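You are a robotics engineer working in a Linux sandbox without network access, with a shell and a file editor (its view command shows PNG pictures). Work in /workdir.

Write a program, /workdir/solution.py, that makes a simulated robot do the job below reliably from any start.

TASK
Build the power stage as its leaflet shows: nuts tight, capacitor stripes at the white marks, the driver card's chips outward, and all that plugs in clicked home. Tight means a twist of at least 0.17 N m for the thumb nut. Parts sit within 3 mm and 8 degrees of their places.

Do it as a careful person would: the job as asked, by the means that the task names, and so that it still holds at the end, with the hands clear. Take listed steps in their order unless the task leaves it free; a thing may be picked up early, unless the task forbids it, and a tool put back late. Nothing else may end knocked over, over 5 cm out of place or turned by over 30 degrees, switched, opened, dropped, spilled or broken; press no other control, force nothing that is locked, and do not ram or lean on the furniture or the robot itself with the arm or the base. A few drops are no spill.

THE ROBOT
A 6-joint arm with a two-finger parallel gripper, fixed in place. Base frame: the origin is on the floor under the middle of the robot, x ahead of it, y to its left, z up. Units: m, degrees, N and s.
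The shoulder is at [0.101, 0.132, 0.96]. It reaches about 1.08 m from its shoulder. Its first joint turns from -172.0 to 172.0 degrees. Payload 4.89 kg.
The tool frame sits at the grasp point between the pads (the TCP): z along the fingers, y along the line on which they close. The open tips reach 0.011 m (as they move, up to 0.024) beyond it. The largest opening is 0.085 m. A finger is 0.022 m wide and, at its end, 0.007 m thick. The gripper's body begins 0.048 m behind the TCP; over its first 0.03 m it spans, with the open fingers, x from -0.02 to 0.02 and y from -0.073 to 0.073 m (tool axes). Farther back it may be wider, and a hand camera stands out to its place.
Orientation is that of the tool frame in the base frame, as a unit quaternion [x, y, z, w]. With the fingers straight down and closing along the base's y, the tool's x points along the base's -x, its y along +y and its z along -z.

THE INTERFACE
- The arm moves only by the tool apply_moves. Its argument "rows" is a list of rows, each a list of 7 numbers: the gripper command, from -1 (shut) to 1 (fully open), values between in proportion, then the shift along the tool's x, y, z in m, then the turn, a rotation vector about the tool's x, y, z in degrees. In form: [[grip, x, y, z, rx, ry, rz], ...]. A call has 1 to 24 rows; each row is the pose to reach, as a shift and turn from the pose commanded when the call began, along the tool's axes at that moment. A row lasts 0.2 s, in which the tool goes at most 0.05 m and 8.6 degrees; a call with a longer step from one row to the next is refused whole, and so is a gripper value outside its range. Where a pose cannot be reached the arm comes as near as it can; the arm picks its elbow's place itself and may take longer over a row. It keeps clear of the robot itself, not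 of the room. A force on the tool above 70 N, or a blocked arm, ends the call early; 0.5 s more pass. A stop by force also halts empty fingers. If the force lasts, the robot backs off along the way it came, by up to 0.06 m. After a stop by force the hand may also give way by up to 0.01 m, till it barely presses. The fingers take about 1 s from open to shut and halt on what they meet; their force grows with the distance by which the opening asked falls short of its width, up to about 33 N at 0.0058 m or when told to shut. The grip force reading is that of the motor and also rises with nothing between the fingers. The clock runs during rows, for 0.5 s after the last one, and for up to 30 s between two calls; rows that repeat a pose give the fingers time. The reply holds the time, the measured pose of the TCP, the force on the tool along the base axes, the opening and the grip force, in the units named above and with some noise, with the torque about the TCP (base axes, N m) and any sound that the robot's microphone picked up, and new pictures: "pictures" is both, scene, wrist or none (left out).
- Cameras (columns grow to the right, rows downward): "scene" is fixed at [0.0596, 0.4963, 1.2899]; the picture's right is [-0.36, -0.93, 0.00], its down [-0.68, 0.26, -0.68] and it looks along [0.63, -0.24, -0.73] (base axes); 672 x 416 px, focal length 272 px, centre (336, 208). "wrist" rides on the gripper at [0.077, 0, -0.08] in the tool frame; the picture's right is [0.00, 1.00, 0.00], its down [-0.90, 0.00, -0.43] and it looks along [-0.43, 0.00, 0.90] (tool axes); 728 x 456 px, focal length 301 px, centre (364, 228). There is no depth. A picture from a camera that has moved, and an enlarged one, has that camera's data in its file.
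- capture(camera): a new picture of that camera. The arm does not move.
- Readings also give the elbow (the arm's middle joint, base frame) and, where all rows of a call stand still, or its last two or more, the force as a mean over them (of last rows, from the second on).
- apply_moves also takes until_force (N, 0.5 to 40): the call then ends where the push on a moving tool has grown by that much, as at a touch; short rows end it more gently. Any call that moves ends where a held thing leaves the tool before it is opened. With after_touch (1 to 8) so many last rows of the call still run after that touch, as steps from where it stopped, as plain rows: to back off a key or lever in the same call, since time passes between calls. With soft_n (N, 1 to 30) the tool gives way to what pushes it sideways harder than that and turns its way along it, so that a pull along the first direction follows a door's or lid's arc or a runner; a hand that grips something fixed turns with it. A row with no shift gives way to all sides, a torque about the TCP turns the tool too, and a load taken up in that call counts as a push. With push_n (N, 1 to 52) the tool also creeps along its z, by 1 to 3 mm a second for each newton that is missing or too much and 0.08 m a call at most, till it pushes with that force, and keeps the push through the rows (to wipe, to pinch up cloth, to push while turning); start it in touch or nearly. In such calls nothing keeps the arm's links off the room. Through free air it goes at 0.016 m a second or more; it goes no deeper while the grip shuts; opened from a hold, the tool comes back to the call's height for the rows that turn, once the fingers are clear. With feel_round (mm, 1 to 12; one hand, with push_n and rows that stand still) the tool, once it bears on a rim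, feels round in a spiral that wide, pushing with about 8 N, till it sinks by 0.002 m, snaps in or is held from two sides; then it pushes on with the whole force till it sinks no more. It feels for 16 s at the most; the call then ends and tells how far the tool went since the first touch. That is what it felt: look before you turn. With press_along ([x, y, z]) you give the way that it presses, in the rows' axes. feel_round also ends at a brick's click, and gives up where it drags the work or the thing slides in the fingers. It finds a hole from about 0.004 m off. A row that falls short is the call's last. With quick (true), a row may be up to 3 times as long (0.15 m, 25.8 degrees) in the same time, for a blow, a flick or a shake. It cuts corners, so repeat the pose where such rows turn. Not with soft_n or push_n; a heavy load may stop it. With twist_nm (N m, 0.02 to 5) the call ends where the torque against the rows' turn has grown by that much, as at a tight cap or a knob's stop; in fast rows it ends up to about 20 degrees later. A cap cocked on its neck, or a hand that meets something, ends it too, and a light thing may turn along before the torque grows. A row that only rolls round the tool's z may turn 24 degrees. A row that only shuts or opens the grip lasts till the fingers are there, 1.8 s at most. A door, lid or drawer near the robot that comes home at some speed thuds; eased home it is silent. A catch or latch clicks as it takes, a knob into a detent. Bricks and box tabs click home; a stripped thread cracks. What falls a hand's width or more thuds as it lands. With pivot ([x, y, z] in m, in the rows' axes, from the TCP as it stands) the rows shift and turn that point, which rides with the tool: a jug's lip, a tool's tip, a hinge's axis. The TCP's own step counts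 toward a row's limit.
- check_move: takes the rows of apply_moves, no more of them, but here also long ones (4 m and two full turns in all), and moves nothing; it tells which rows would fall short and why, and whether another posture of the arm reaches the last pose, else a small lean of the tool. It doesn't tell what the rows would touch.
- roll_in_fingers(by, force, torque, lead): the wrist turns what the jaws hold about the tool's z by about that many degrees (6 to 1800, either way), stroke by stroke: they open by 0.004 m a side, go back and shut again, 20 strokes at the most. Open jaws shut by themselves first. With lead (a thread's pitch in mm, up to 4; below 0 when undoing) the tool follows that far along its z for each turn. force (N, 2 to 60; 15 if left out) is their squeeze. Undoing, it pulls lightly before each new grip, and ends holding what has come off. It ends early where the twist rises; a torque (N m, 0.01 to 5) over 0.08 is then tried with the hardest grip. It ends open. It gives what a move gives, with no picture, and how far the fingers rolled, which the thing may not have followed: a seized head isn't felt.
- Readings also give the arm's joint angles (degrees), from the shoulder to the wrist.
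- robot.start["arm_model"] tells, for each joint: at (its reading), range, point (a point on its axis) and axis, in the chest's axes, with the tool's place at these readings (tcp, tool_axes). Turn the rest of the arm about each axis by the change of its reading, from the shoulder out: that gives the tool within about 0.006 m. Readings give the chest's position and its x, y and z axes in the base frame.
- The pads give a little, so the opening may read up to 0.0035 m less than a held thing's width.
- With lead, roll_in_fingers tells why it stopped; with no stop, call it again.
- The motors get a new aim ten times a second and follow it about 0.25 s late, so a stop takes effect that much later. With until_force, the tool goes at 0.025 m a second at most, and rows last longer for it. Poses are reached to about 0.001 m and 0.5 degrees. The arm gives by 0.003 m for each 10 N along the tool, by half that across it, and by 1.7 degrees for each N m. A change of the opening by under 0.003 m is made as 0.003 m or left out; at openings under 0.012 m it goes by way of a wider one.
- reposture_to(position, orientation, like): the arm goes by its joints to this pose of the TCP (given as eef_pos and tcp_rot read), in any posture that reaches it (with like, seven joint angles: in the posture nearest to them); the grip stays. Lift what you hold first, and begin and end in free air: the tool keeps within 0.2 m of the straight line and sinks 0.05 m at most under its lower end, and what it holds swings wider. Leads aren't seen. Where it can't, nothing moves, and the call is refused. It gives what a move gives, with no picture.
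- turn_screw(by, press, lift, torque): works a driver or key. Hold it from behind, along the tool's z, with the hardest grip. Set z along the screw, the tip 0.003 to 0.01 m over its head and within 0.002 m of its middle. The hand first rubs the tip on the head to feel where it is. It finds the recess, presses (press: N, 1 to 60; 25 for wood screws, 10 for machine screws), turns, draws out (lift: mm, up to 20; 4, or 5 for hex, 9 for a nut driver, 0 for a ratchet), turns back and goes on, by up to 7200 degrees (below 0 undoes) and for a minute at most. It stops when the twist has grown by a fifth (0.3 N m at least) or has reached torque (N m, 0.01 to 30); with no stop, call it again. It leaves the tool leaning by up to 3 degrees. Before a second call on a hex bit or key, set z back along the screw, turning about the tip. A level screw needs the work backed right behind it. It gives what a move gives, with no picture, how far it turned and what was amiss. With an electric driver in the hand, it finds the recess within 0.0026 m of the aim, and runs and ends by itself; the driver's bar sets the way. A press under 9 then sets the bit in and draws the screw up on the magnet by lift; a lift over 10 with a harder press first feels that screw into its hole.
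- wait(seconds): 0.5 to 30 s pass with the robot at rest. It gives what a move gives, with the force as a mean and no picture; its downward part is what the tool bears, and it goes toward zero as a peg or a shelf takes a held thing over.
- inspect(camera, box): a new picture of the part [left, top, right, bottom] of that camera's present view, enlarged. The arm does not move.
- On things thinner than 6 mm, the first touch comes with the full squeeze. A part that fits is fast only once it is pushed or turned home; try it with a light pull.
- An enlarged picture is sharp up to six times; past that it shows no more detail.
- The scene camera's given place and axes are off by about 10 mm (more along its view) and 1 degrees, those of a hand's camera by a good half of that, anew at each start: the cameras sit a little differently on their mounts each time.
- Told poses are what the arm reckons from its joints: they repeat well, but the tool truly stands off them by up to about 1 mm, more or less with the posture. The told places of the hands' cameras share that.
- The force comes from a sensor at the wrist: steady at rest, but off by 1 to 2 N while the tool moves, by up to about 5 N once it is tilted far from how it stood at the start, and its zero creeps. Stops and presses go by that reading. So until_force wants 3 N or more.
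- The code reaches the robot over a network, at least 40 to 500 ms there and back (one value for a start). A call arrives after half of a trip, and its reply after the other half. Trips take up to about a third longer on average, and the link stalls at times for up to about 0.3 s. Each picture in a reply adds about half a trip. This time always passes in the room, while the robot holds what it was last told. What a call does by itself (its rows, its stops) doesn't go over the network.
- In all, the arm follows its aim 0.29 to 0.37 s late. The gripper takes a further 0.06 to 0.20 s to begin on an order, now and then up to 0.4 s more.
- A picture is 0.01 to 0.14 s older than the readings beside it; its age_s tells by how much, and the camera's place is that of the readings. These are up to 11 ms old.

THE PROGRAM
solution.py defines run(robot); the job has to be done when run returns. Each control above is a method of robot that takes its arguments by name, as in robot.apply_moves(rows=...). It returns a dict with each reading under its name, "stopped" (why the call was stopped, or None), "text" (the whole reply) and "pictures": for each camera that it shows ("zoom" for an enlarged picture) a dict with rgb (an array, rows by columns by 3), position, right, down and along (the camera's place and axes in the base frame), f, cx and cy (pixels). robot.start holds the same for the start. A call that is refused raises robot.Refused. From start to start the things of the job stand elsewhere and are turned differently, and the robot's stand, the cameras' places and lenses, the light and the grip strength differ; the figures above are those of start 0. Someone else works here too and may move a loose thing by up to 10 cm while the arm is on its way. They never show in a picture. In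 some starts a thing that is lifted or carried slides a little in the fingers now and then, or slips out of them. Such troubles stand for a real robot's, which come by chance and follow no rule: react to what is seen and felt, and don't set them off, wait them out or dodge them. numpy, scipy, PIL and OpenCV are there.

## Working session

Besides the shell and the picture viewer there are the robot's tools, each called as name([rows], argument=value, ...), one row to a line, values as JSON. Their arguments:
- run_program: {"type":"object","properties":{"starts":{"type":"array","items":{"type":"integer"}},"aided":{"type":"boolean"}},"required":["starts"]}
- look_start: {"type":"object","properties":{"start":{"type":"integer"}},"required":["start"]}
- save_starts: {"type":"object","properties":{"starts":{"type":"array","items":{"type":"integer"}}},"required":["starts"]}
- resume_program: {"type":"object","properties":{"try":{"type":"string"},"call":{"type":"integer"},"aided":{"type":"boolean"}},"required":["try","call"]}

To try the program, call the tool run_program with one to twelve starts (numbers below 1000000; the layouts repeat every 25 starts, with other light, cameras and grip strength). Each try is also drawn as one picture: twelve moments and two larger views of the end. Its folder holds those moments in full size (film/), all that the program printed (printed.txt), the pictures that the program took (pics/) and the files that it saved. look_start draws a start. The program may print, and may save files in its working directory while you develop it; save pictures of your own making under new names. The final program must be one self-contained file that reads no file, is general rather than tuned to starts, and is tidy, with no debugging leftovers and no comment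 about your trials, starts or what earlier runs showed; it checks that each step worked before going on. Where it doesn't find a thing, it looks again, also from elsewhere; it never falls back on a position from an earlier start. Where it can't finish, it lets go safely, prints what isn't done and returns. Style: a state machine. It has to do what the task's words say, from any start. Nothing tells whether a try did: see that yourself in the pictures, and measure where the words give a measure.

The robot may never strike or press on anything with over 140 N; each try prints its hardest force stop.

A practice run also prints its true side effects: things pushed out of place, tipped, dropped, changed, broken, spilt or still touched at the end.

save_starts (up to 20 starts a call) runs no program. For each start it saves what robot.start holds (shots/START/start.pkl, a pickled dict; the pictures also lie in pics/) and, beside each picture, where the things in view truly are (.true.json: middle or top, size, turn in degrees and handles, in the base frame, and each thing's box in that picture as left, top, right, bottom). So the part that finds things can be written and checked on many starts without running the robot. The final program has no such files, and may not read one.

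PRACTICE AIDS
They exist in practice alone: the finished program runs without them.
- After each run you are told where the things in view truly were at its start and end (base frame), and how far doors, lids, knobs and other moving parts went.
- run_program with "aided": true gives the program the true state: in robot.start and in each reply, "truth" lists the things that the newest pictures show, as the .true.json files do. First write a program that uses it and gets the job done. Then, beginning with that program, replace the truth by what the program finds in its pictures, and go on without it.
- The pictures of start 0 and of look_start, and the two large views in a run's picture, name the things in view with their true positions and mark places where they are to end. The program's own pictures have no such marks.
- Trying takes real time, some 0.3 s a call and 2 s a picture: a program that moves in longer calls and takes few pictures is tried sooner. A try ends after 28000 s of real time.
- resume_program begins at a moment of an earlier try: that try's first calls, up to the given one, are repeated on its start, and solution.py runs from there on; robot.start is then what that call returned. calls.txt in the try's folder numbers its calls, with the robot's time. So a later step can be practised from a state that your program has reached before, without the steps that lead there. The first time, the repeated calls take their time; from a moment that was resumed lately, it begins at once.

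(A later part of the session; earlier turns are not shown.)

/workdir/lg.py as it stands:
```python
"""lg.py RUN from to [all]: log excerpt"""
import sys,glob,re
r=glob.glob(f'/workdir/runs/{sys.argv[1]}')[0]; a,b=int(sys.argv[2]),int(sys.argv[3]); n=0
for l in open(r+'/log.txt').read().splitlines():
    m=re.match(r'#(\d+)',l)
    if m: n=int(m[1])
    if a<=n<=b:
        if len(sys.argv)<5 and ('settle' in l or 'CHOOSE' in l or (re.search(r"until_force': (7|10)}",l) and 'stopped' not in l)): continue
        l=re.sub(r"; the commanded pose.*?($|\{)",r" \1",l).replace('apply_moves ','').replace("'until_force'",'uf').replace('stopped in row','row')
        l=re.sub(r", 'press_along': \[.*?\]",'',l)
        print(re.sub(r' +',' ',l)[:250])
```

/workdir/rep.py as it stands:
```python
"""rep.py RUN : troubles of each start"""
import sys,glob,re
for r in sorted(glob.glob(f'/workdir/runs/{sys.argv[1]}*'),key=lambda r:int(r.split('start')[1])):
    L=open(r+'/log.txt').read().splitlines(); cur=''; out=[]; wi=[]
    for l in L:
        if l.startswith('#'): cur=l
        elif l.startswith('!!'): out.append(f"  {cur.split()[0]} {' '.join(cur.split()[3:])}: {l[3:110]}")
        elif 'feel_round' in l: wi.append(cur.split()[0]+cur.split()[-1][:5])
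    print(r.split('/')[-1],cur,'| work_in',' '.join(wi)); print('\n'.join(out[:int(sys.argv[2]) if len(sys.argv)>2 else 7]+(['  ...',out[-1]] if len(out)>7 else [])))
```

run_program(starts=[515,120,121,122,123,124,140,142,145,148,133,135])

```text
start 515: the program ran to its end; ended at 2226 s after 780 calls; force stops 0; side effects: none; picture: runs/059_start515/film.png
truly, at the start (base frame, m): pink insulator plate middle [0.507, 0.691, 0.759], turned -45.0 degrees; white switching module middle [0.383, 0.52, 0.769], turned 20.0 degrees; pink insulator plate middle [0.454, 0.744, 0.759], turned -45.0 degrees; white switching module middle [0.355, 0.631, 0.769], turned -51.0 degrees; small square fan middle [0.348, 0.716, 0.78], turned -37.0 degrees; thumb nut middle [0.444, 0.558, 0.76], turned 174.0 degrees; thumb nut middle [0.479, 0.45, 0.77], turned -45.0 degrees; thumb nut middle [0.514, 0.415, 0.77], turned -45.0 degrees; thumb nut middle [0.553, 0.394, 0.76], turned 61.0 degrees; red bus bar middle [0.663, 0.302, 0.766], turned -45.0 degrees; blue bus bar middle [0.631, 0.27, 0.766], turned -45.0 degrees; striped capacitor middle [0.682, 0.134, 0.758], turned -125.0 degrees; striped capacitor middle [0.835, 0.207, 0.768], turned 137.0 degrees; striped capacitor middle [0.919, 0.236, 0.768], turned -40.0 degrees; main transformer middle [0.773, 0.057, 0.766], turned -47.0 degrees; orange start relay middle [1.01, 0.272, 0.761], turned -35.0 degrees
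truly, at the end (base frame, m): pink insulator plate middle [0.638, 0.504, 0.797], turned -45.0 degrees; white switching module middle [0.638, 0.503, 0.817], turned 135.0 degrees; pink insulator plate middle [0.596, 0.546, 0.797], turned -45.0 degrees; white switching module middle [0.595, 0.546, 0.817], turned 135.0 degrees; small square fan middle [0.553, 0.589, 0.786], turned -45.0 degrees; thumb nut middle [0.567, 0.517, 0.823], turned 72.0 degrees; thumb nut middle [0.666, 0.531, 0.823], turned 173.0 degrees; thumb nut middle [0.624, 0.574, 0.823], turned 59.0 degrees; thumb nut middle [0.609, 0.475, 0.823], turned -52.0 degrees; red bus bar middle [0.646, 0.512, 0.835], turned 134.0 degrees; blue bus bar middle [0.629, 0.495, 0.835], turned 135.0 degrees; striped capacitor middle [0.686, 0.386, 0.793], turned -46.0 degrees; striped capacitor middle [0.72, 0.42, 0.793], turned -46.0 degrees; striped capacitor middle [0.754, 0.454, 0.793], turned -47.0 degrees; main transformer middle [0.803, 0.403, 0.796], turned 135.0 degrees; orange start relay middle [0.763, 0.363, 0.783], turned 135.0 degrees
The power stage is built.

start 120: the program ran to its end; ended at 2448 s after 812 calls; force stops 0; side effects: none; picture: runs/059_start120/film.png
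truly, at the start (base frame, m): pink insulator plate middle [0.797, -0.26, 0.759], turned -135.0 degrees; white switching module middle [0.64, -0.122, 0.769], turned -109.0 degrees; pink insulator plate middle [0.85, -0.206, 0.759], turned -135.0 degrees; white switching module middle [0.737, -0.107, 0.769], turned -141.0 degrees; small square fan middle [0.859, -0.03, 0.752], turned 135.0 degrees; thumb nut middle [0.592, -0.196, 0.77], turned -135.0 degrees; thumb nut middle [0.556, -0.231, 0.77], turned -135.0 degrees; thumb nut middle [0.53, -0.295, 0.76], turned -176.0 degrees; thumb nut middle [0.43, -0.299, 0.76], turned 159.0 degrees; red bus bar middle [0.408, -0.415, 0.766], turned -135.0 degrees; blue bus bar middle [0.376, -0.383, 0.766], turned -135.0 degrees; striped capacitor middle [0.331, -0.48, 0.768], turned 63.0 degrees; striped capacitor middle [0.229, -0.522, 0.768], turned 97.0 degrees; striped capacitor middle [0.186, -0.607, 0.768], turned -111.0 degrees; main transformer middle [0.19, -0.687, 0.762], turned 44.0 degrees; orange start relay middle [0.471, -0.767, 0.751], turned -55.0 degrees
truly, at the end (base frame, m): pink insulator plate middle [0.61, -0.391, 0.797], turned -136.0 degrees; white switching module middle [0.61, -0.39, 0.817], turned -135.0 degrees; pink insulator plate middle [0.651, -0.348, 0.797], turned -135.0 degrees; white switching module middle [0.652, -0.349, 0.817], turned 45.0 degrees; small square fan middle [0.694, -0.306, 0.786], turned -135.0 degrees; thumb nut middle [0.68, -0.376, 0.823], turned 154.0 degrees; thumb nut middle [0.638, -0.419, 0.823], turned -125.0 degrees; thumb nut middle [0.624, -0.32, 0.823], turned 0.0 degrees; thumb nut middle [0.581, -0.362, 0.823], turned -78.0 degrees; red bus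 bar middle [0.618, -0.399, 0.835], turned -135.0 degrees; blue bus bar middle [0.601, -0.382, 0.835], turned -135.0 degrees; striped capacitor middle [0.527, -0.473, 0.793], turned -135.0 degrees; striped capacitor middle [0.561, -0.507, 0.793], turned -136.0 degrees; striped capacitor middle [0.493, -0.439, 0.793], turned -137.0 degrees; main transformer middle [0.509, -0.556, 0.796], turned -135.0 degrees; orange start relay middle [0.469, -0.516, 0.783], turned -135.0 degrees
The power stage is built.

start 121: the program ran to its end; ended at 2022 s after 664 calls; force stops 0; side effects: none; picture: runs/059_start121/film.png
truly, at the start (base frame, m): pink insulator plate middle [0.471, 0.726, 0.759], turned -45.0 degrees; white switching module middle [0.36, 0.589, 0.769], turned -176.0 degrees; pink insulator plate middle [0.418, 0.779, 0.759], turned -45.0 degrees; white switching module middle [0.251, 0.675, 0.769], turned 17.0 degrees; small square fan middle [0.371, 0.88, 0.776], turned -119.0 degrees; thumb nut middle [0.397, 0.518, 0.76], turned -94.0 degrees; thumb nut middle [0.477, 0.495, 0.76], turned -152.0 degrees; thumb nut middle [0.466, 0.391, 0.755], turned 159.0 degrees; thumb nut middle [0.543, 0.413, 0.76], turned 74.0 degrees; red bus bar middle [0.627, 0.338, 0.766], turned -45.0 degrees; blue bus bar middle [0.595, 0.306, 0.766], turned -45.0 degrees; striped capacitor middle [0.691, 0.235, 0.768], turned 68.0 degrees; striped capacitor middle [0.724, 0.168, 0.768], turned -65.0 degrees; striped capacitor middle [0.853, 0.207, 0.768], turned -66.0 degrees; main transformer middle [0.859, 0.083, 0.762], turned -169.0 degrees; orange start relay middle [0.885, 0.262, 0.761], turned 139.0 degrees
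truly, at the end (base frame, m): pink insulator plate middle [0.602, 0.539, 0.797], turned -45.0 degrees; white switching module middle [0.603, 0.539, 0.817], turned -45.0 degrees; pink insulator plate middle [0.56, 0.581, 0.797], turned -45.0 degrees; white switching module middle [0.559, 0.581, 0.817], turned 135.0 degrees; small square fan middle [0.517, 0.623, 0.786], turned -45.0 degrees; thumb nut middle [0.63, 0.567, 0.823], turned -150.0 degrees; thumb nut middle [0.574, 0.511, 0.823], turned -84.0 degrees; thumb nut middle [0.531, 0.553, 0.823], turned -147.0 degrees; thumb nut middle [0.588, 0.61, 0.823], turned 159.0 degrees; red bus bar middle [0.61, 0.547, 0.835], turned -45.0 degrees; blue bus bar middle [0.594, 0.53, 0.835], turned -45.0 degrees; striped capacitor middle [0.685, 0.456, 0.793], turned -45.0 degrees; striped capacitor middle [0.651, 0.422, 0.793], turned -47.0 degrees; striped capacitor middle [0.719, 0.49, 0.793], turned -46.0 degrees; main transformer middle [0.767, 0.438, 0.796], turned 135.0 degrees; orange start relay middle [0.728, 0.399, 0.783], turned 135.0 degrees
The power stage is built.

start 122: the program ran to its end; ended at 1785 s after 560 calls; force stops 0; side effects: none; picture: runs/059_start122/film.png
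truly, at the start (base frame, m): pink insulator plate middle [0.797, 0.43, 0.759], turned -90.0 degrees; white switching module middle [0.647, 0.425, 0.769], turned -86.0 degrees; pink insulator plate middle [0.797, 0.505, 0.759], turned -90.0 degrees; white switching module middle [0.647, 0.495, 0.769], turned -96.0 degrees; small square fan middle [0.702, 0.56, 0.78], turned -82.0 degrees; thumb nut middle [0.589, 0.356, 0.76], turned -142.0 degrees; thumb nut middle [0.64, 0.293, 0.76], turned -84.0 degrees; thumb nut middle [0.651, 0.246, 0.76], turned 39.0 degrees; thumb nut middle [0.574, 0.198, 0.76], turned -5.0 degrees; red bus bar middle [0.632, 0.045, 0.766], turned -90.0 degrees; blue bus bar middle [0.587, 0.045, 0.766], turned -90.0 degrees; striped capacitor middle [0.592, -0.093, 0.768], turned 68.0 degrees; striped capacitor middle [0.699, -0.183, 0.768], turned 114.0 degrees; striped capacitor middle [0.747, -0.258, 0.767], turned 145.0 degrees; main transformer middle [0.712, -0.105, 0.778], turned -78.0 degrees; orange start relay middle [0.882, -0.138, 0.761], turned -121.0 degrees
truly, at the end (base frame, m): pink insulator plate middle [0.757, 0.205, 0.797], turned -90.0 degrees; white switching module middle [0.757, 0.204, 0.817], turned 90.0 degrees; pink insulator plate middle [0.757, 0.265, 0.797], turned 90.0 degrees; white switching module middle [0.757, 0.265, 0.817], turned 90.0 degrees; small square fan middle [0.757, 0.325, 0.786], turned 90.0 degrees; thumb nut middle [0.797, 0.265, 0.823], turned 117.0 degrees; thumb nut middle [0.717, 0.265, 0.823], turned 37.0 degrees; thumb nut middle [0.717, 0.205, 0.823], turned 47.0 degrees; thumb nut middle [0.797, 0.205, 0.823], turned -59.0 degrees; red bus bar middle [0.769, 0.205, 0.835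], turned 90.0 degrees; blue bus bar middle [0.745, 0.205, 0.835], turned 89.0 degrees; striped capacitor middle [0.709, 0.088, 0.793], turned -90.0 degrees; striped capacitor middle [0.757, 0.088, 0.793], turned -91.0 degrees; striped capacitor middle [0.805, 0.088, 0.793], turned -91.0 degrees; main transformer middle [0.803, 0.017, 0.796], turned 90.0 degrees; orange start relay middle [0.747, 0.017, 0.783], turned -90.0 degrees
The power stage is built.

start 123: the program ran to its end; ended at 2019 s after 618 calls; force stops 0; side effects: none; picture: runs/059_start123/film.png
truly, at the start (base frame, m): pink insulator plate middle [0.542, 0.726, 0.759], turned -45.0 degrees; white switching module middle [0.45, 0.69, 0.769], turned 30.0 degrees; pink insulator plate middle [0.489, 0.779, 0.759], turned -45.0 degrees; white switching module middle [0.347, 0.647, 0.769], turned 177.0 degrees; small square fan middle [0.383, 0.751, 0.78], turned -37.0 degrees; thumb nut middle [0.525, 0.532, 0.76], turned -87.0 degrees; thumb nut middle [0.514, 0.486, 0.77], turned -45.0 degrees; thumb nut middle [0.549, 0.45, 0.77], turned -45.0 degrees; thumb nut middle [0.603, 0.438, 0.76], turned -150.0 degrees; red bus bar middle [0.688, 0.344, 0.763], turned -58.0 degrees; blue bus bar middle [0.666, 0.305, 0.766], turned -45.0 degrees; striped capacitor middle [0.835, 0.289, 0.768], turned -88.0 degrees; striped capacitor middle [0.955, 0.293, 0.768], turned 34.0 degrees; striped capacitor middle [0.904, 0.141, 0.768], turned 34.0 degrees; main transformer middle [0.771, 0.129, 0.768], turned 144.0 degrees; orange start relay middle [0.992, 0.248, 0.761], turned 47.0 degrees
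truly, at the end (base frame, m): pink insulator plate middle [0.673, 0.539, 0.797], turned -45.0 degrees; white switching module middle [0.631, 0.582, 0.817], turned 135.0 degrees; pink insulator plate middle [0.63, 0.581, 0.797], turned -45.0 degrees; white switching module middle [0.674, 0.539, 0.817], turned -45.0 degrees; small square fan middle [0.588, 0.623, 0.786], turned -45.0 degrees; thumb nut middle [0.602, 0.553, 0.823], turned 109.0 degrees; thumb nut middle [0.701, 0.567, 0.823], turned -19.0 degrees; thumb nut middle [0.659, 0.61, 0.823], turned -33.0 degrees; thumb nut middle [0.645, 0.511, 0.823], turned -97.0 degrees; red bus bar middle [0.682, 0.547, 0.835], turned -45.0 degrees; blue bus bar middle [0.665, 0.53, 0.835], turned 135.0 degrees; striped capacitor middle [0.79, 0.49, 0.793], turned -46.0 degrees; striped capacitor middle [0.722, 0.422, 0.793], turned -45.0 degrees; striped capacitor middle [0.756, 0.456, 0.793], turned -47.0 degrees; main transformer middle [0.838, 0.438, 0.796], turned -45.0 degrees; orange start relay middle [0.799, 0.399, 0.783], turned -45.0 degrees
The power stage is built.

start 124: the program ran to its end; ended at 2063 s after 656 calls; force stops 0; side effects: none; picture: runs/059_start124/film.png
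truly, at the start (base frame, m): pink insulator plate middle [0.578, 0.762, 0.759], turned -45.0 degrees; white switching module middle [0.475, 0.652, 0.769], turned -41.0 degrees; pink insulator plate middle [0.525, 0.815, 0.759], turned -45.0 degrees; white switching module middle [0.338, 0.717, 0.769], turned -179.0 degrees; small square fan middle [0.409, 0.798, 0.78], turned -131.0 degrees; thumb nut middle [0.483, 0.555, 0.76], turned -179.0 degrees; thumb nut middle [0.535, 0.577, 0.76], turned -99.0 degrees; thumb nut middle [0.542, 0.493, 0.76], turned 135.0 degrees; thumb nut middle [0.656, 0.434, 0.76], turned -36.0 degrees; red bus bar middle [0.733, 0.373, 0.766], turned -45.0 degrees; blue bus bar middle [0.698, 0.316, 0.76], turned 114.0 degrees; striped capacitor middle [0.807, 0.246, 0.768], turned 25.0 degrees; striped capacitor middle [0.952, 0.27, 0.767], turned -146.0 degrees; striped capacitor middle [0.88, 0.145, 0.767], turned 167.0 degrees; main transformer middle [0.87, 0.333, 0.772], turned -22.0 degrees; orange start relay middle [0.931, 0.238, 0.761], turned 135.0 degrees
truly, at the end (base frame, m): pink insulator plate middle [0.709, 0.574, 0.797], turned -45.0 degrees; white switching module middle [0.666, 0.616, 0.817], turned -45.0 degrees; pink insulator plate middle [0.666, 0.617, 0.797], turned -45.0 degrees; white switching module middle [0.708, 0.574, 0.817], turned -46.0 degrees; small square fan middle [0.624, 0.659, 0.786], turned -45.0 degrees; thumb nut middle [0.694, 0.645, 0.823], turned -132.0 degrees; thumb nut middle [0.68, 0.546, 0.823], turned -89.0 degrees; thumb nut middle [0.737, 0.602, 0.823], turned -117.0 degrees; thumb nut middle [0.638, 0.588, 0.823], turned -64.0 degrees; red bus bar middle [0.717, 0.583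, 0.835], turned -45.0 degrees; blue bus bar middle [0.7, 0.566, 0.835], turned 135.0 degrees; striped capacitor middle [0.825, 0.525, 0.793], turned -47.0 degrees; striped capacitor middle [0.791, 0.491, 0.793], turned -46.0 degrees; striped capacitor middle [0.757, 0.457, 0.793], turned -47.0 degrees; main transformer middle [0.874, 0.474, 0.796], turned -45.0 degrees; orange start relay middle [0.834, 0.434, 0.783], turned -45.0 degrees
The power stage is built.

start 140: the program ran to its end; ended at 2258 s after 776 calls; force stops 0; side effects: none; picture: runs/059_start140/film.png
truly, at the start (base frame, m): pink insulator plate middle [0.507, 0.691, 0.759], turned -45.0 degrees; white switching module middle [0.383, 0.52, 0.769], turned 20.0 degrees; pink insulator plate middle [0.454, 0.744, 0.759], turned -45.0 degrees; white switching module middle [0.355, 0.631, 0.769], turned -51.0 degrees; small square fan middle [0.348, 0.716, 0.78], turned -37.0 degrees; thumb nut middle [0.444, 0.558, 0.76], turned 174.0 degrees; thumb nut middle [0.479, 0.45, 0.77], turned -45.0 degrees; thumb nut middle [0.514, 0.415, 0.77], turned -45.0 degrees; thumb nut middle [0.553, 0.394, 0.76], turned 61.0 degrees; red bus bar middle [0.663, 0.302, 0.766], turned -45.0 degrees; blue bus bar middle [0.631, 0.27, 0.766], turned -45.0 degrees; striped capacitor middle [0.682, 0.134, 0.758], turned -125.0 degrees; striped capacitor middle [0.835, 0.207, 0.768], turned 137.0 degrees; striped capacitor middle [0.919, 0.236, 0.768], turned -40.0 degrees; main transformer middle [0.773, 0.057, 0.766], turned -47.0 degrees; orange start relay middle [1.01, 0.272, 0.761], turned -35.0 degrees
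truly, at the end (base frame, m): pink insulator plate middle [0.638, 0.504, 0.797], turned -45.0 degrees; white switching module middle [0.638, 0.503, 0.817], turned 135.0 degrees; pink insulator plate middle [0.596, 0.546, 0.797], turned -45.0 degrees; white switching module middle [0.596, 0.546, 0.817], turned 135.0 degrees; small square fan middle [0.554, 0.588, 0.786], turned -45.0 degrees; thumb nut middle [0.567, 0.518, 0.823], turned 82.0 degrees; thumb nut middle [0.666, 0.532, 0.823], turned -50.0 degrees; thumb nut middle [0.624, 0.574, 0.823], turned -30.0 degrees; thumb nut middle [0.61, 0.475, 0.823], turned -104.0 degrees; red bus bar middle [0.646, 0.512, 0.835], turned 135.0 degrees; blue bus bar middle [0.629, 0.495, 0.835], turned 135.0 degrees; striped capacitor middle [0.687, 0.387, 0.793], turned -47.0 degrees; striped capacitor middle [0.721, 0.421, 0.793], turned -47.0 degrees; striped capacitor middle [0.755, 0.455, 0.793], turned -45.0 degrees; main transformer middle [0.804, 0.403, 0.796], turned 135.0 degrees; orange start relay middle [0.764, 0.364, 0.783], turned -45.0 degrees
The power stage is built.

start 142: the program ran to its end; ended at 2253 s after 666 calls; force stops 0; side effects: none; picture: runs/059_start142/film.png
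truly, at the start (base frame, m): pink insulator plate middle [0.578, 0.691, 0.759], turned -45.0 degrees; white switching module middle [0.491, 0.56, 0.769], turned -49.0 degrees; pink insulator plate middle [0.525, 0.744, 0.759], turned -45.0 degrees; white switching module middle [0.426, 0.631, 0.769], turned -51.0 degrees; small square fan middle [0.419, 0.716, 0.78], turned -37.0 degrees; thumb nut middle [0.438, 0.504, 0.76], turned -87.0 degrees; thumb nut middle [0.496, 0.431, 0.756], turned -158.0 degrees; thumb nut middle [0.56, 0.416, 0.76], turned 98.0 degrees; thumb nut middle [0.653, 0.373, 0.76], turned -31.0 degrees; red bus bar middle [0.733, 0.302, 0.766], turned -45.0 degrees; blue bus bar middle [0.677, 0.269, 0.757], turned -21.0 degrees; striped capacitor middle [0.783, 0.18, 0.768], turned 119.0 degrees; striped capacitor middle [0.889, 0.141, 0.768], turned -77.0 degrees; striped capacitor middle [1.085, 0.058, 0.758], turned -1.0 degrees; main transformer middle [0.898, 0.27, 0.772], turned -60.0 degrees; orange start relay middle [1.064, 0.162, 0.756], turned 58.0 degrees
truly, at the end (base frame, m): pink insulator plate middle [0.667, 0.546, 0.797], turned -45.0 degrees; white switching module middle [0.709, 0.503, 0.817], turned -45.0 degrees; pink insulator plate middle [0.709, 0.503, 0.797], turned -45.0 degrees; white switching module middle [0.667, 0.546, 0.817], turned 135.0 degrees; small square fan middle [0.624, 0.588, 0.786], turned -45.0 degrees; thumb nut middle [0.681, 0.475, 0.823], turned -117.0 degrees; thumb nut middle [0.737, 0.531, 0.823], turned -170.0 degrees; thumb nut middle [0.695, 0.574, 0.823], turned -138.0 degrees; thumb nut middle [0.638, 0.517, 0.823], turned -146.0 degrees; red bus bar middle [0.717, 0.512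, 0.835], turned 135.0 degrees; blue bus bar middle [0.7, 0.495, 0.835], turned 135.0 degrees; striped capacitor middle [0.826, 0.454, 0.793], turned -46.0 degrees; striped capacitor middle [0.758, 0.387, 0.793], turned -46.0 degrees; striped capacitor middle [0.792, 0.421, 0.793], turned -46.0 degrees; main transformer middle [0.874, 0.403, 0.796], turned -45.0 degrees; orange start relay middle [0.835, 0.363, 0.783], turned 135.0 degrees
The power stage is built.

start 145: the program ran to its end; ended at 2095 s after 718 calls; force stops 0; side effects: none; picture: runs/059_start145/film.png
truly, at the start (base frame, m): pink insulator plate middle [0.797, -0.259, 0.759], turned -135.0 degrees; white switching module middle [0.64, -0.122, 0.769], turned -109.0 degrees; pink insulator plate middle [0.85, -0.206, 0.759], turned -135.0 degrees; white switching module middle [0.737, -0.107, 0.769], turned -141.0 degrees; small square fan middle [0.859, -0.03, 0.752], turned 135.0 degrees; thumb nut middle [0.592, -0.196, 0.77], turned -135.0 degrees; thumb nut middle [0.557, -0.231, 0.77], turned -135.0 degrees; thumb nut middle [0.53, -0.295, 0.76], turned -176.0 degrees; thumb nut middle [0.43, -0.299, 0.76], turned 159.0 degrees; red bus bar middle [0.408, -0.415, 0.766], turned -135.0 degrees; blue bus bar middle [0.376, -0.383, 0.766], turned -135.0 degrees; striped capacitor middle [0.331, -0.48, 0.768], turned 63.0 degrees; striped capacitor middle [0.229, -0.522, 0.768], turned 97.0 degrees; striped capacitor middle [0.186, -0.607, 0.768], turned -111.0 degrees; main transformer middle [0.19, -0.687, 0.762], turned 44.0 degrees; orange start relay middle [0.472, -0.767, 0.751], turned -55.0 degrees
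truly, at the end (base frame, m): pink insulator plate middle [0.652, -0.348, 0.797], turned -135.0 degrees; white switching module middle [0.61, -0.39, 0.817], turned -135.0 degrees; pink insulator plate middle [0.61, -0.389, 0.797], turned -135.0 degrees; white switching module middle [0.652, -0.348, 0.817], turned 45.0 degrees; small square fan middle [0.695, -0.306, 0.786], turned 45.0 degrees; thumb nut middle [0.638, -0.418, 0.823], turned 2.0 degrees; thumb nut middle [0.68, -0.376, 0.823], turned -137.0 degrees; thumb nut middle [0.624, -0.319, 0.823], turned -3.0 degrees; thumb nut middle [0.581, -0.362, 0.823], turned -81.0 degrees; red bus bar middle [0.618, -0.398, 0.835], turned -135.0 degrees; blue bus bar middle [0.601, -0.381, 0.835], turned -135.0 degrees; striped capacitor middle [0.527, -0.473, 0.793], turned -136.0 degrees; striped capacitor middle [0.561, -0.507, 0.793], turned -136.0 degrees; striped capacitor middle [0.493, -0.439, 0.793], turned -135.0 degrees; main transformer middle [0.51, -0.555, 0.796], turned -135.0 degrees; orange start relay middle [0.47, -0.516, 0.783], turned -135.0 degrees
The power stage is built.

start 148: the program ran to its end; ended at 2210 s after 673 calls; force stops 0; side effects: none; picture: runs/059_start148/film.png
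truly, at the start (base frame, m): pink insulator plate middle [0.542, 0.726, 0.759], turned -45.0 degrees; white switching module middle [0.45, 0.69, 0.769], turned 30.0 degrees; pink insulator plate middle [0.489, 0.779, 0.759], turned -45.0 degrees; white switching module middle [0.347, 0.647, 0.769], turned 177.0 degrees; small square fan middle [0.383, 0.751, 0.78], turned -37.0 degrees; thumb nut middle [0.525, 0.532, 0.76], turned -87.0 degrees; thumb nut middle [0.514, 0.486, 0.77], turned -45.0 degrees; thumb nut middle [0.549, 0.45, 0.77], turned -45.0 degrees; thumb nut middle [0.603, 0.438, 0.76], turned -150.0 degrees; red bus bar middle [0.688, 0.344, 0.763], turned -58.0 degrees; blue bus bar middle [0.666, 0.305, 0.766], turned -45.0 degrees; striped capacitor middle [0.835, 0.289, 0.768], turned -88.0 degrees; striped capacitor middle [0.955, 0.293, 0.768], turned 34.0 degrees; striped capacitor middle [0.904, 0.141, 0.768], turned 34.0 degrees; main transformer middle [0.771, 0.129, 0.768], turned 144.0 degrees; orange start relay middle [0.992, 0.248, 0.761], turned 47.0 degrees
truly, at the end (base frame, m): pink insulator plate middle [0.674, 0.539, 0.797], turned -45.0 degrees; white switching module middle [0.631, 0.581, 0.817], turned -45.0 degrees; pink insulator plate middle [0.631, 0.581, 0.797], turned -45.0 degrees; white switching module middle [0.673, 0.538, 0.817], turned -45.0 degrees; small square fan middle [0.589, 0.623, 0.786], turned -45.0 degrees; thumb nut middle [0.603, 0.553, 0.823], turned 120.0 degrees; thumb nut middle [0.702, 0.567, 0.823], turned -123.0 degrees; thumb nut middle [0.659, 0.609, 0.823], turned 58.0 degrees; thumb nut middle [0.645, 0.51, 0.823], turned -96.0 degrees; red bus bar middle [0.682, 0.547, 0.835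], turned -45.0 degrees; blue bus bar middle [0.665, 0.53, 0.835], turned 135.0 degrees; striped capacitor middle [0.79, 0.49, 0.793], turned -46.0 degrees; striped capacitor middle [0.722, 0.422, 0.793], turned -45.0 degrees; striped capacitor middle [0.756, 0.456, 0.793], turned -45.0 degrees; main transformer middle [0.839, 0.438, 0.796], turned -45.0 degrees; orange start relay middle [0.799, 0.399, 0.783], turned 134.0 degrees
The power stage is built.

start 133: the program ran to its end; ended at 2154 s after 609 calls; force stops 0; side effects: none; picture: runs/059_start133/film.png
truly, at the start (base frame, m): pink insulator plate middle [0.472, 0.797, 0.759], turned -45.0 degrees; white switching module middle [0.369, 0.687, 0.769], turned -41.0 degrees; pink insulator plate middle [0.419, 0.85, 0.759], turned -45.0 degrees; white switching module middle [0.32, 0.737, 0.769], turned -51.0 degrees; small square fan middle [0.298, 0.812, 0.78], turned -99.0 degrees; thumb nut middle [0.374, 0.591, 0.76], turned -106.0 degrees; thumb nut middle [0.456, 0.582, 0.76], turned -169.0 degrees; thumb nut middle [0.479, 0.521, 0.77], turned -45.0 degrees; thumb nut middle [0.527, 0.455, 0.76], turned -124.0 degrees; red bus bar middle [0.627, 0.408, 0.766], turned -45.0 degrees; blue bus bar middle [0.595, 0.376, 0.766], turned -45.0 degrees; striped capacitor middle [0.826, 0.457, 0.768], turned 77.0 degrees; striped capacitor middle [0.88, 0.362, 0.768], turned -12.0 degrees; striped capacitor middle [0.925, 0.319, 0.768], turned 180.0 degrees; main transformer middle [0.839, 0.121, 0.762], turned -18.0 degrees; orange start relay middle [0.898, 0.207, 0.756], turned 63.0 degrees
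truly, at the end (base frame, m): pink insulator plate middle [0.602, 0.61, 0.797], turned -45.0 degrees; white switching module middle [0.602, 0.609, 0.817], turned -44.0 degrees; pink insulator plate middle [0.56, 0.651, 0.797], turned 135.0 degrees; white switching module middle [0.56, 0.652, 0.817], turned 135.0 degrees; small square fan middle [0.518, 0.695, 0.786], turned 135.0 degrees; thumb nut middle [0.588, 0.68, 0.823], turned 149.0 degrees; thumb nut middle [0.574, 0.581, 0.823], turned 122.0 degrees; thumb nut middle [0.63, 0.638, 0.823], turned -127.0 degrees; thumb nut middle [0.532, 0.624, 0.823], turned 135.0 degrees; red bus bar middle [0.611, 0.618, 0.835], turned -45.0 degrees; blue bus bar middle [0.594, 0.601, 0.835], turned -45.0 degrees; striped capacitor middle [0.651, 0.493, 0.793], turned -46.0 degrees; striped capacitor middle [0.685, 0.527, 0.793], turned -47.0 degrees; striped capacitor middle [0.719, 0.561, 0.793], turned -47.0 degrees; main transformer middle [0.768, 0.509, 0.796], turned -45.0 degrees; orange start relay middle [0.728, 0.47, 0.783], turned -45.0 degrees
The power stage is built.

start 135: the program ran to its end; ended at 2335 s after 690 calls; force stops 0; side effects: none; picture: runs/059_start135/film.png
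truly, at the start (base frame, m): pink insulator plate middle [0.507, 0.762, 0.759], turned -45.0 degrees; white switching module middle [0.404, 0.652, 0.769], turned -41.0 degrees; pink insulator plate middle [0.454, 0.815, 0.759], turned -45.0 degrees; white switching module middle [0.314, 0.683, 0.769], turned 177.0 degrees; small square fan middle [0.348, 0.786, 0.78], turned -37.0 degrees; thumb nut middle [0.418, 0.582, 0.76], turned 10.0 degrees; thumb nut middle [0.479, 0.521, 0.77], turned -45.0 degrees; thumb nut middle [0.514, 0.486, 0.77], turned -45.0 degrees; thumb nut middle [0.553, 0.434, 0.76], turned 54.0 degrees; red bus bar middle [0.663, 0.373, 0.766], turned -45.0 degrees; blue bus bar middle [0.631, 0.341, 0.766], turned -45.0 degrees; striped capacitor middle [0.744, 0.298, 0.767], turned -117.0 degrees; striped capacitor middle [0.789, 0.188, 0.767], turned 163.0 degrees; striped capacitor middle [0.832, 0.139, 0.767], turned 145.0 degrees; main transformer middle [0.801, 0.338, 0.772], turned -30.0 degrees; orange start relay middle [0.959, 0.234, 0.761], turned 71.0 degrees
truly, at the end (base frame, m): pink insulator plate middle [0.637, 0.574, 0.797], turned -45.0 degrees; white switching module middle [0.596, 0.618, 0.817], turned -45.0 degrees; pink insulator plate middle [0.595, 0.618, 0.797], turned -45.0 degrees; white switching module middle [0.638, 0.574, 0.817], turned -45.0 degrees; small square fan middle [0.553, 0.66, 0.786], turned -45.0 degrees; thumb nut middle [0.609, 0.546, 0.823], turned -82.0 degrees; thumb nut middle [0.666, 0.603, 0.823], turned -53.0 degrees; thumb nut middle [0.624, 0.645, 0.823], turned -80.0 degrees; thumb nut middle [0.567, 0.589, 0.823], turned 115.0 degrees; red bus bar middle [0.646, 0.583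, 0.835], turned -45.0 degrees; blue bus bar middle [0.629, 0.566, 0.835], turned -45.0 degrees; striped capacitor middle [0.686, 0.458, 0.793], turned -46.0 degrees; striped capacitor middle [0.754, 0.526, 0.793], turned -46.0 degrees; striped capacitor middle [0.72, 0.492, 0.793], turned -46.0 degrees; main transformer middle [0.803, 0.474, 0.796], turned 135.0 degrees; orange start relay middle [0.764, 0.434, 0.783], turned 134.0 degrees
The power stage is built.
```

```bash
cd /workdir && ls && python3 rep.py 059 2>&1 | tail -60; grep -l "hardest press\|leant" runs/059*/log.txt; awk 'length>140' src/*.py | wc -l
```

```text
dev
final_056.py
lg.py
mk.py
ov.py
pics
rep.py
runs
shots
solution.py
src
src_027
src_049
src_055
src_057
start0
059_start120 #811 t2444 FINISH fan | work_in #307nut
  #811 fan: The power stage is built.
059_start121 #663 t2018 FINISH fan | work_in #286nut #601trans
  #31 plate: ALIGN: the part slipped in the fingers
  #42 plate: GRASP: the fingers did not close on the plate
  #55 plate: GRASP: the fingers did not close on the plate
  #68 plate: GRASP: the fingers did not close on the plate
  #359 capacitor: SET_DOWN: the part slipped in the fingers
  #663 fan: The power stage is built.
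059_start122 #559 t1781 FINISH fan | work_in #230nut #475relay #526card
  #409 capacitor: ALIGN: the part slipped in the fingers
  #559 fan: The power stage is built.
059_start123 #617 t2015 FINISH fan | work_in 
  #375 capacitor: SET_DOWN: the part slipped in the fingers
  #476 relay: SET_DOWN: the part slipped in the fingers
  #617 fan: The power stage is built.
059_start124 #655 t2059 FINISH fan | work_in #210nut
  #429 capacitor: LIFT: the part slipped in the fingers
  #655 fan: The power stage is built.
059_start133 #608 t2150 FINISH fan | work_in #126nut
  #314 capacitor: The capacitor does not show where it should.
  #316 capacitor: The capacitor is not where it was.
  #608 fan: The power stage is built.
059_start135 #689 t2332 FINISH fan | work_in #38plate #642card #665fan
  #101 module: ALIGN: the part slipped in the fingers
  #295 blue bar: ALIGN: the part slipped in the fingers
  #393 capacitor: ALIGN: the part slipped in the fingers
  #404 capacitor: GRASP: the fingers did not close on the capacitor
  #416 capacitor: GRASP: the fingers did not close on the capacitor
  #665 fan: INSERT: the fan does not go in
  #689 fan: The power stage is built.
059_start140 #775 t2255 FINISH fan | work_in 
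  #280 nut: ALIGN: the part slipped in the fingers
  #298 nut: ALIGN: the part slipped in the fingers
  #333 nut: LIFT: the part slipped in the fingers
  #560 capacitor: The capacitor is not where it was.
  #775 fan: The power stage is built.
059_start142 #665 t2249 FINISH fan | work_in 
  #320 capacitor: LIFT: the part slipped in the fingers
  #372 capacitor: ALIGN: the part slipped in the fingers
  #665 fan: The power stage is built.
059_start145 #717 t2092 FINISH fan | work_in #353nut #597relay
  #717 fan: The power stage is built.
059_start148 #672 t2206 FINISH fan | work_in 
  #76 module: ALIGN: the part slipped in the fingers
  #473 capacitor: ALIGN: the part slipped in the fingers
  #672 fan: The power stage is built.
059_start515 #779 t2223 FINISH fan | work_in #353nut
  #569 capacitor: The capacitor is not where it was.
  #779 fan: The power stage is built.
0
```

```bash
cd /workdir && python3 lg.py 059_start121 25 90 2>&1 | cut -c1-220 | head -150
```

```text
#30 t80 LIFT plate
#31 t82 ALIGN plate
 #32 {} p[-44.98 0.85 130.16] F[-0.78 -0.35 0. ] w13.3 row 11: the held thing left the tool 
!! ALIGN: the part slipped in the fingers
#32 t85 RECOVER plate
 #34 {uf: 15} p[-45.12 0.71 175.36] F[-0.49 0.21 0.2 ] w0.0 
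#34 t89 SEARCH plate
 transformer [ 459. -142. 12.] 94; card [310. 60. 28.] 3; capacitor [ 304. -178. 18.] 88; capacitor [369. -59. 20.] 90; capacitor [ 232. -153. 18.] 87; module [-389. -152. 21.] 0; module [-252. -137. 21.] 0; plate [-345.
#38 t94 LOCATE plate
 plate [-83.2 7.34 47.47] tilt 0.4 e0.93 c2.87 -> w38 o52 0>0 cost 105 goal [-45. 0. 46.]
#42 t101 GRASP plate
 seen plate #44 ok d[-0.04 0.1 0.07] r0.0 e0.93 c2.93 a5.01
 #48 {uf: 5} p[-83.72 7.68 67.16] F[-1.49 -0.63 4.1 ] w52.6 
 #49 {} p[-81.81 8.32 71.86] F[ 1.06 -0.35 12.7 ] w0.0 
!! GRASP: the fingers did not close on the plate
#49 t114 RECOVER plate
 #51 {uf: 15} p[-82.87 6.83 109.86] F[-0.64 -0.21 -0.1 ] w7.9 
#51 t119 LOCATE plate
 plate [-81.26 7.11 47.97] tilt 0.5 e0.94 c2.90 -> w38 o52 0>0 cost 115 goal [-45. 0. 46.]
#55 t125 GRASP plate
 seen plate #57 ok d[-0.08 0.37 0.01] r0.0 e0.93 c2.93 a4.80
 #61 {uf: 5} p[-81.83 -4.98 67.06] F[ 0.14 -0.57 4.1 ] w51.8 
 #62 {} p[-82.53 -4.27 72.06] F[-2.97 0.57 12.5 ] w0.0 
!! GRASP: the fingers did not close on the plate
#62 t139 RECOVER plate
 #64 {uf: 15} p[-82.46 -5.33 110.66] F[-0.64 0.5 0.1 ] w7.9 
#64 t143 LOCATE plate
 plate [-76.9 7.2 47.07] tilt 0.6 e0.90 c2.87 -> w38 o52 1>0 cost 123 goal [-45. 0. 46.]
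#68 t148 GRASP plate
 seen plate #70 ok d[-0.13 0.53 0.06] r0.0 e0.93 c2.98 a4.66
 #74 {uf: 5} p[-76.78 19.7 67.06] F[-1.06 2.05 3.6 ] w52.6 
 #75 {} p[-75.93 20.54 71.86] F[ 1.41 0.28 14.2 ] w0.0 
!! GRASP: the fingers did not close on the plate
#75 t167 RECOVER plate
 #77 {uf: 15} p[-76.85 19.2 110.26] F[-0.14 -0.14 -0.3 ] w7.9 
#77 t171 LOCATE plate
 plate [-79.46 5.96 48.06] tilt 0.3 e0.91 c2.88 -> w38 o52 20>20 cost 124 goal [-45. 0. 46.]
#81 t177 GRASP plate
 seen plate #83 ok d[-0. 0.64 0.01] r0.0 e1.00 c2.95 a5.14
 #87 {uf: 5} p[-78.63 4.28 69.26] F[-1.13 -0.56 2.2 ] w51.8 
 #88 {} p[-78.42 4.78 71.56] F[1.63 0.49 7.9 ] w38.2 
 w38.0 held [ 0. 0. -0.] r[0. 0. 0.] at [-79.47 6.6 48.07]
#88 t190 LIFT plate
#89 t192 ALIGN plate
 sight #91 moved [-0.04 -0.27 0.13] r[ 0.09 0.78 -0.02] e0.86
 offset [-0.04 0.61 0.17]
 sight #93 moved [ 0.14 0.45 -0.06] r[ 0.07 -0.63 -0.04] e0.85
 offset [-0.4 0.6 0.38]
```

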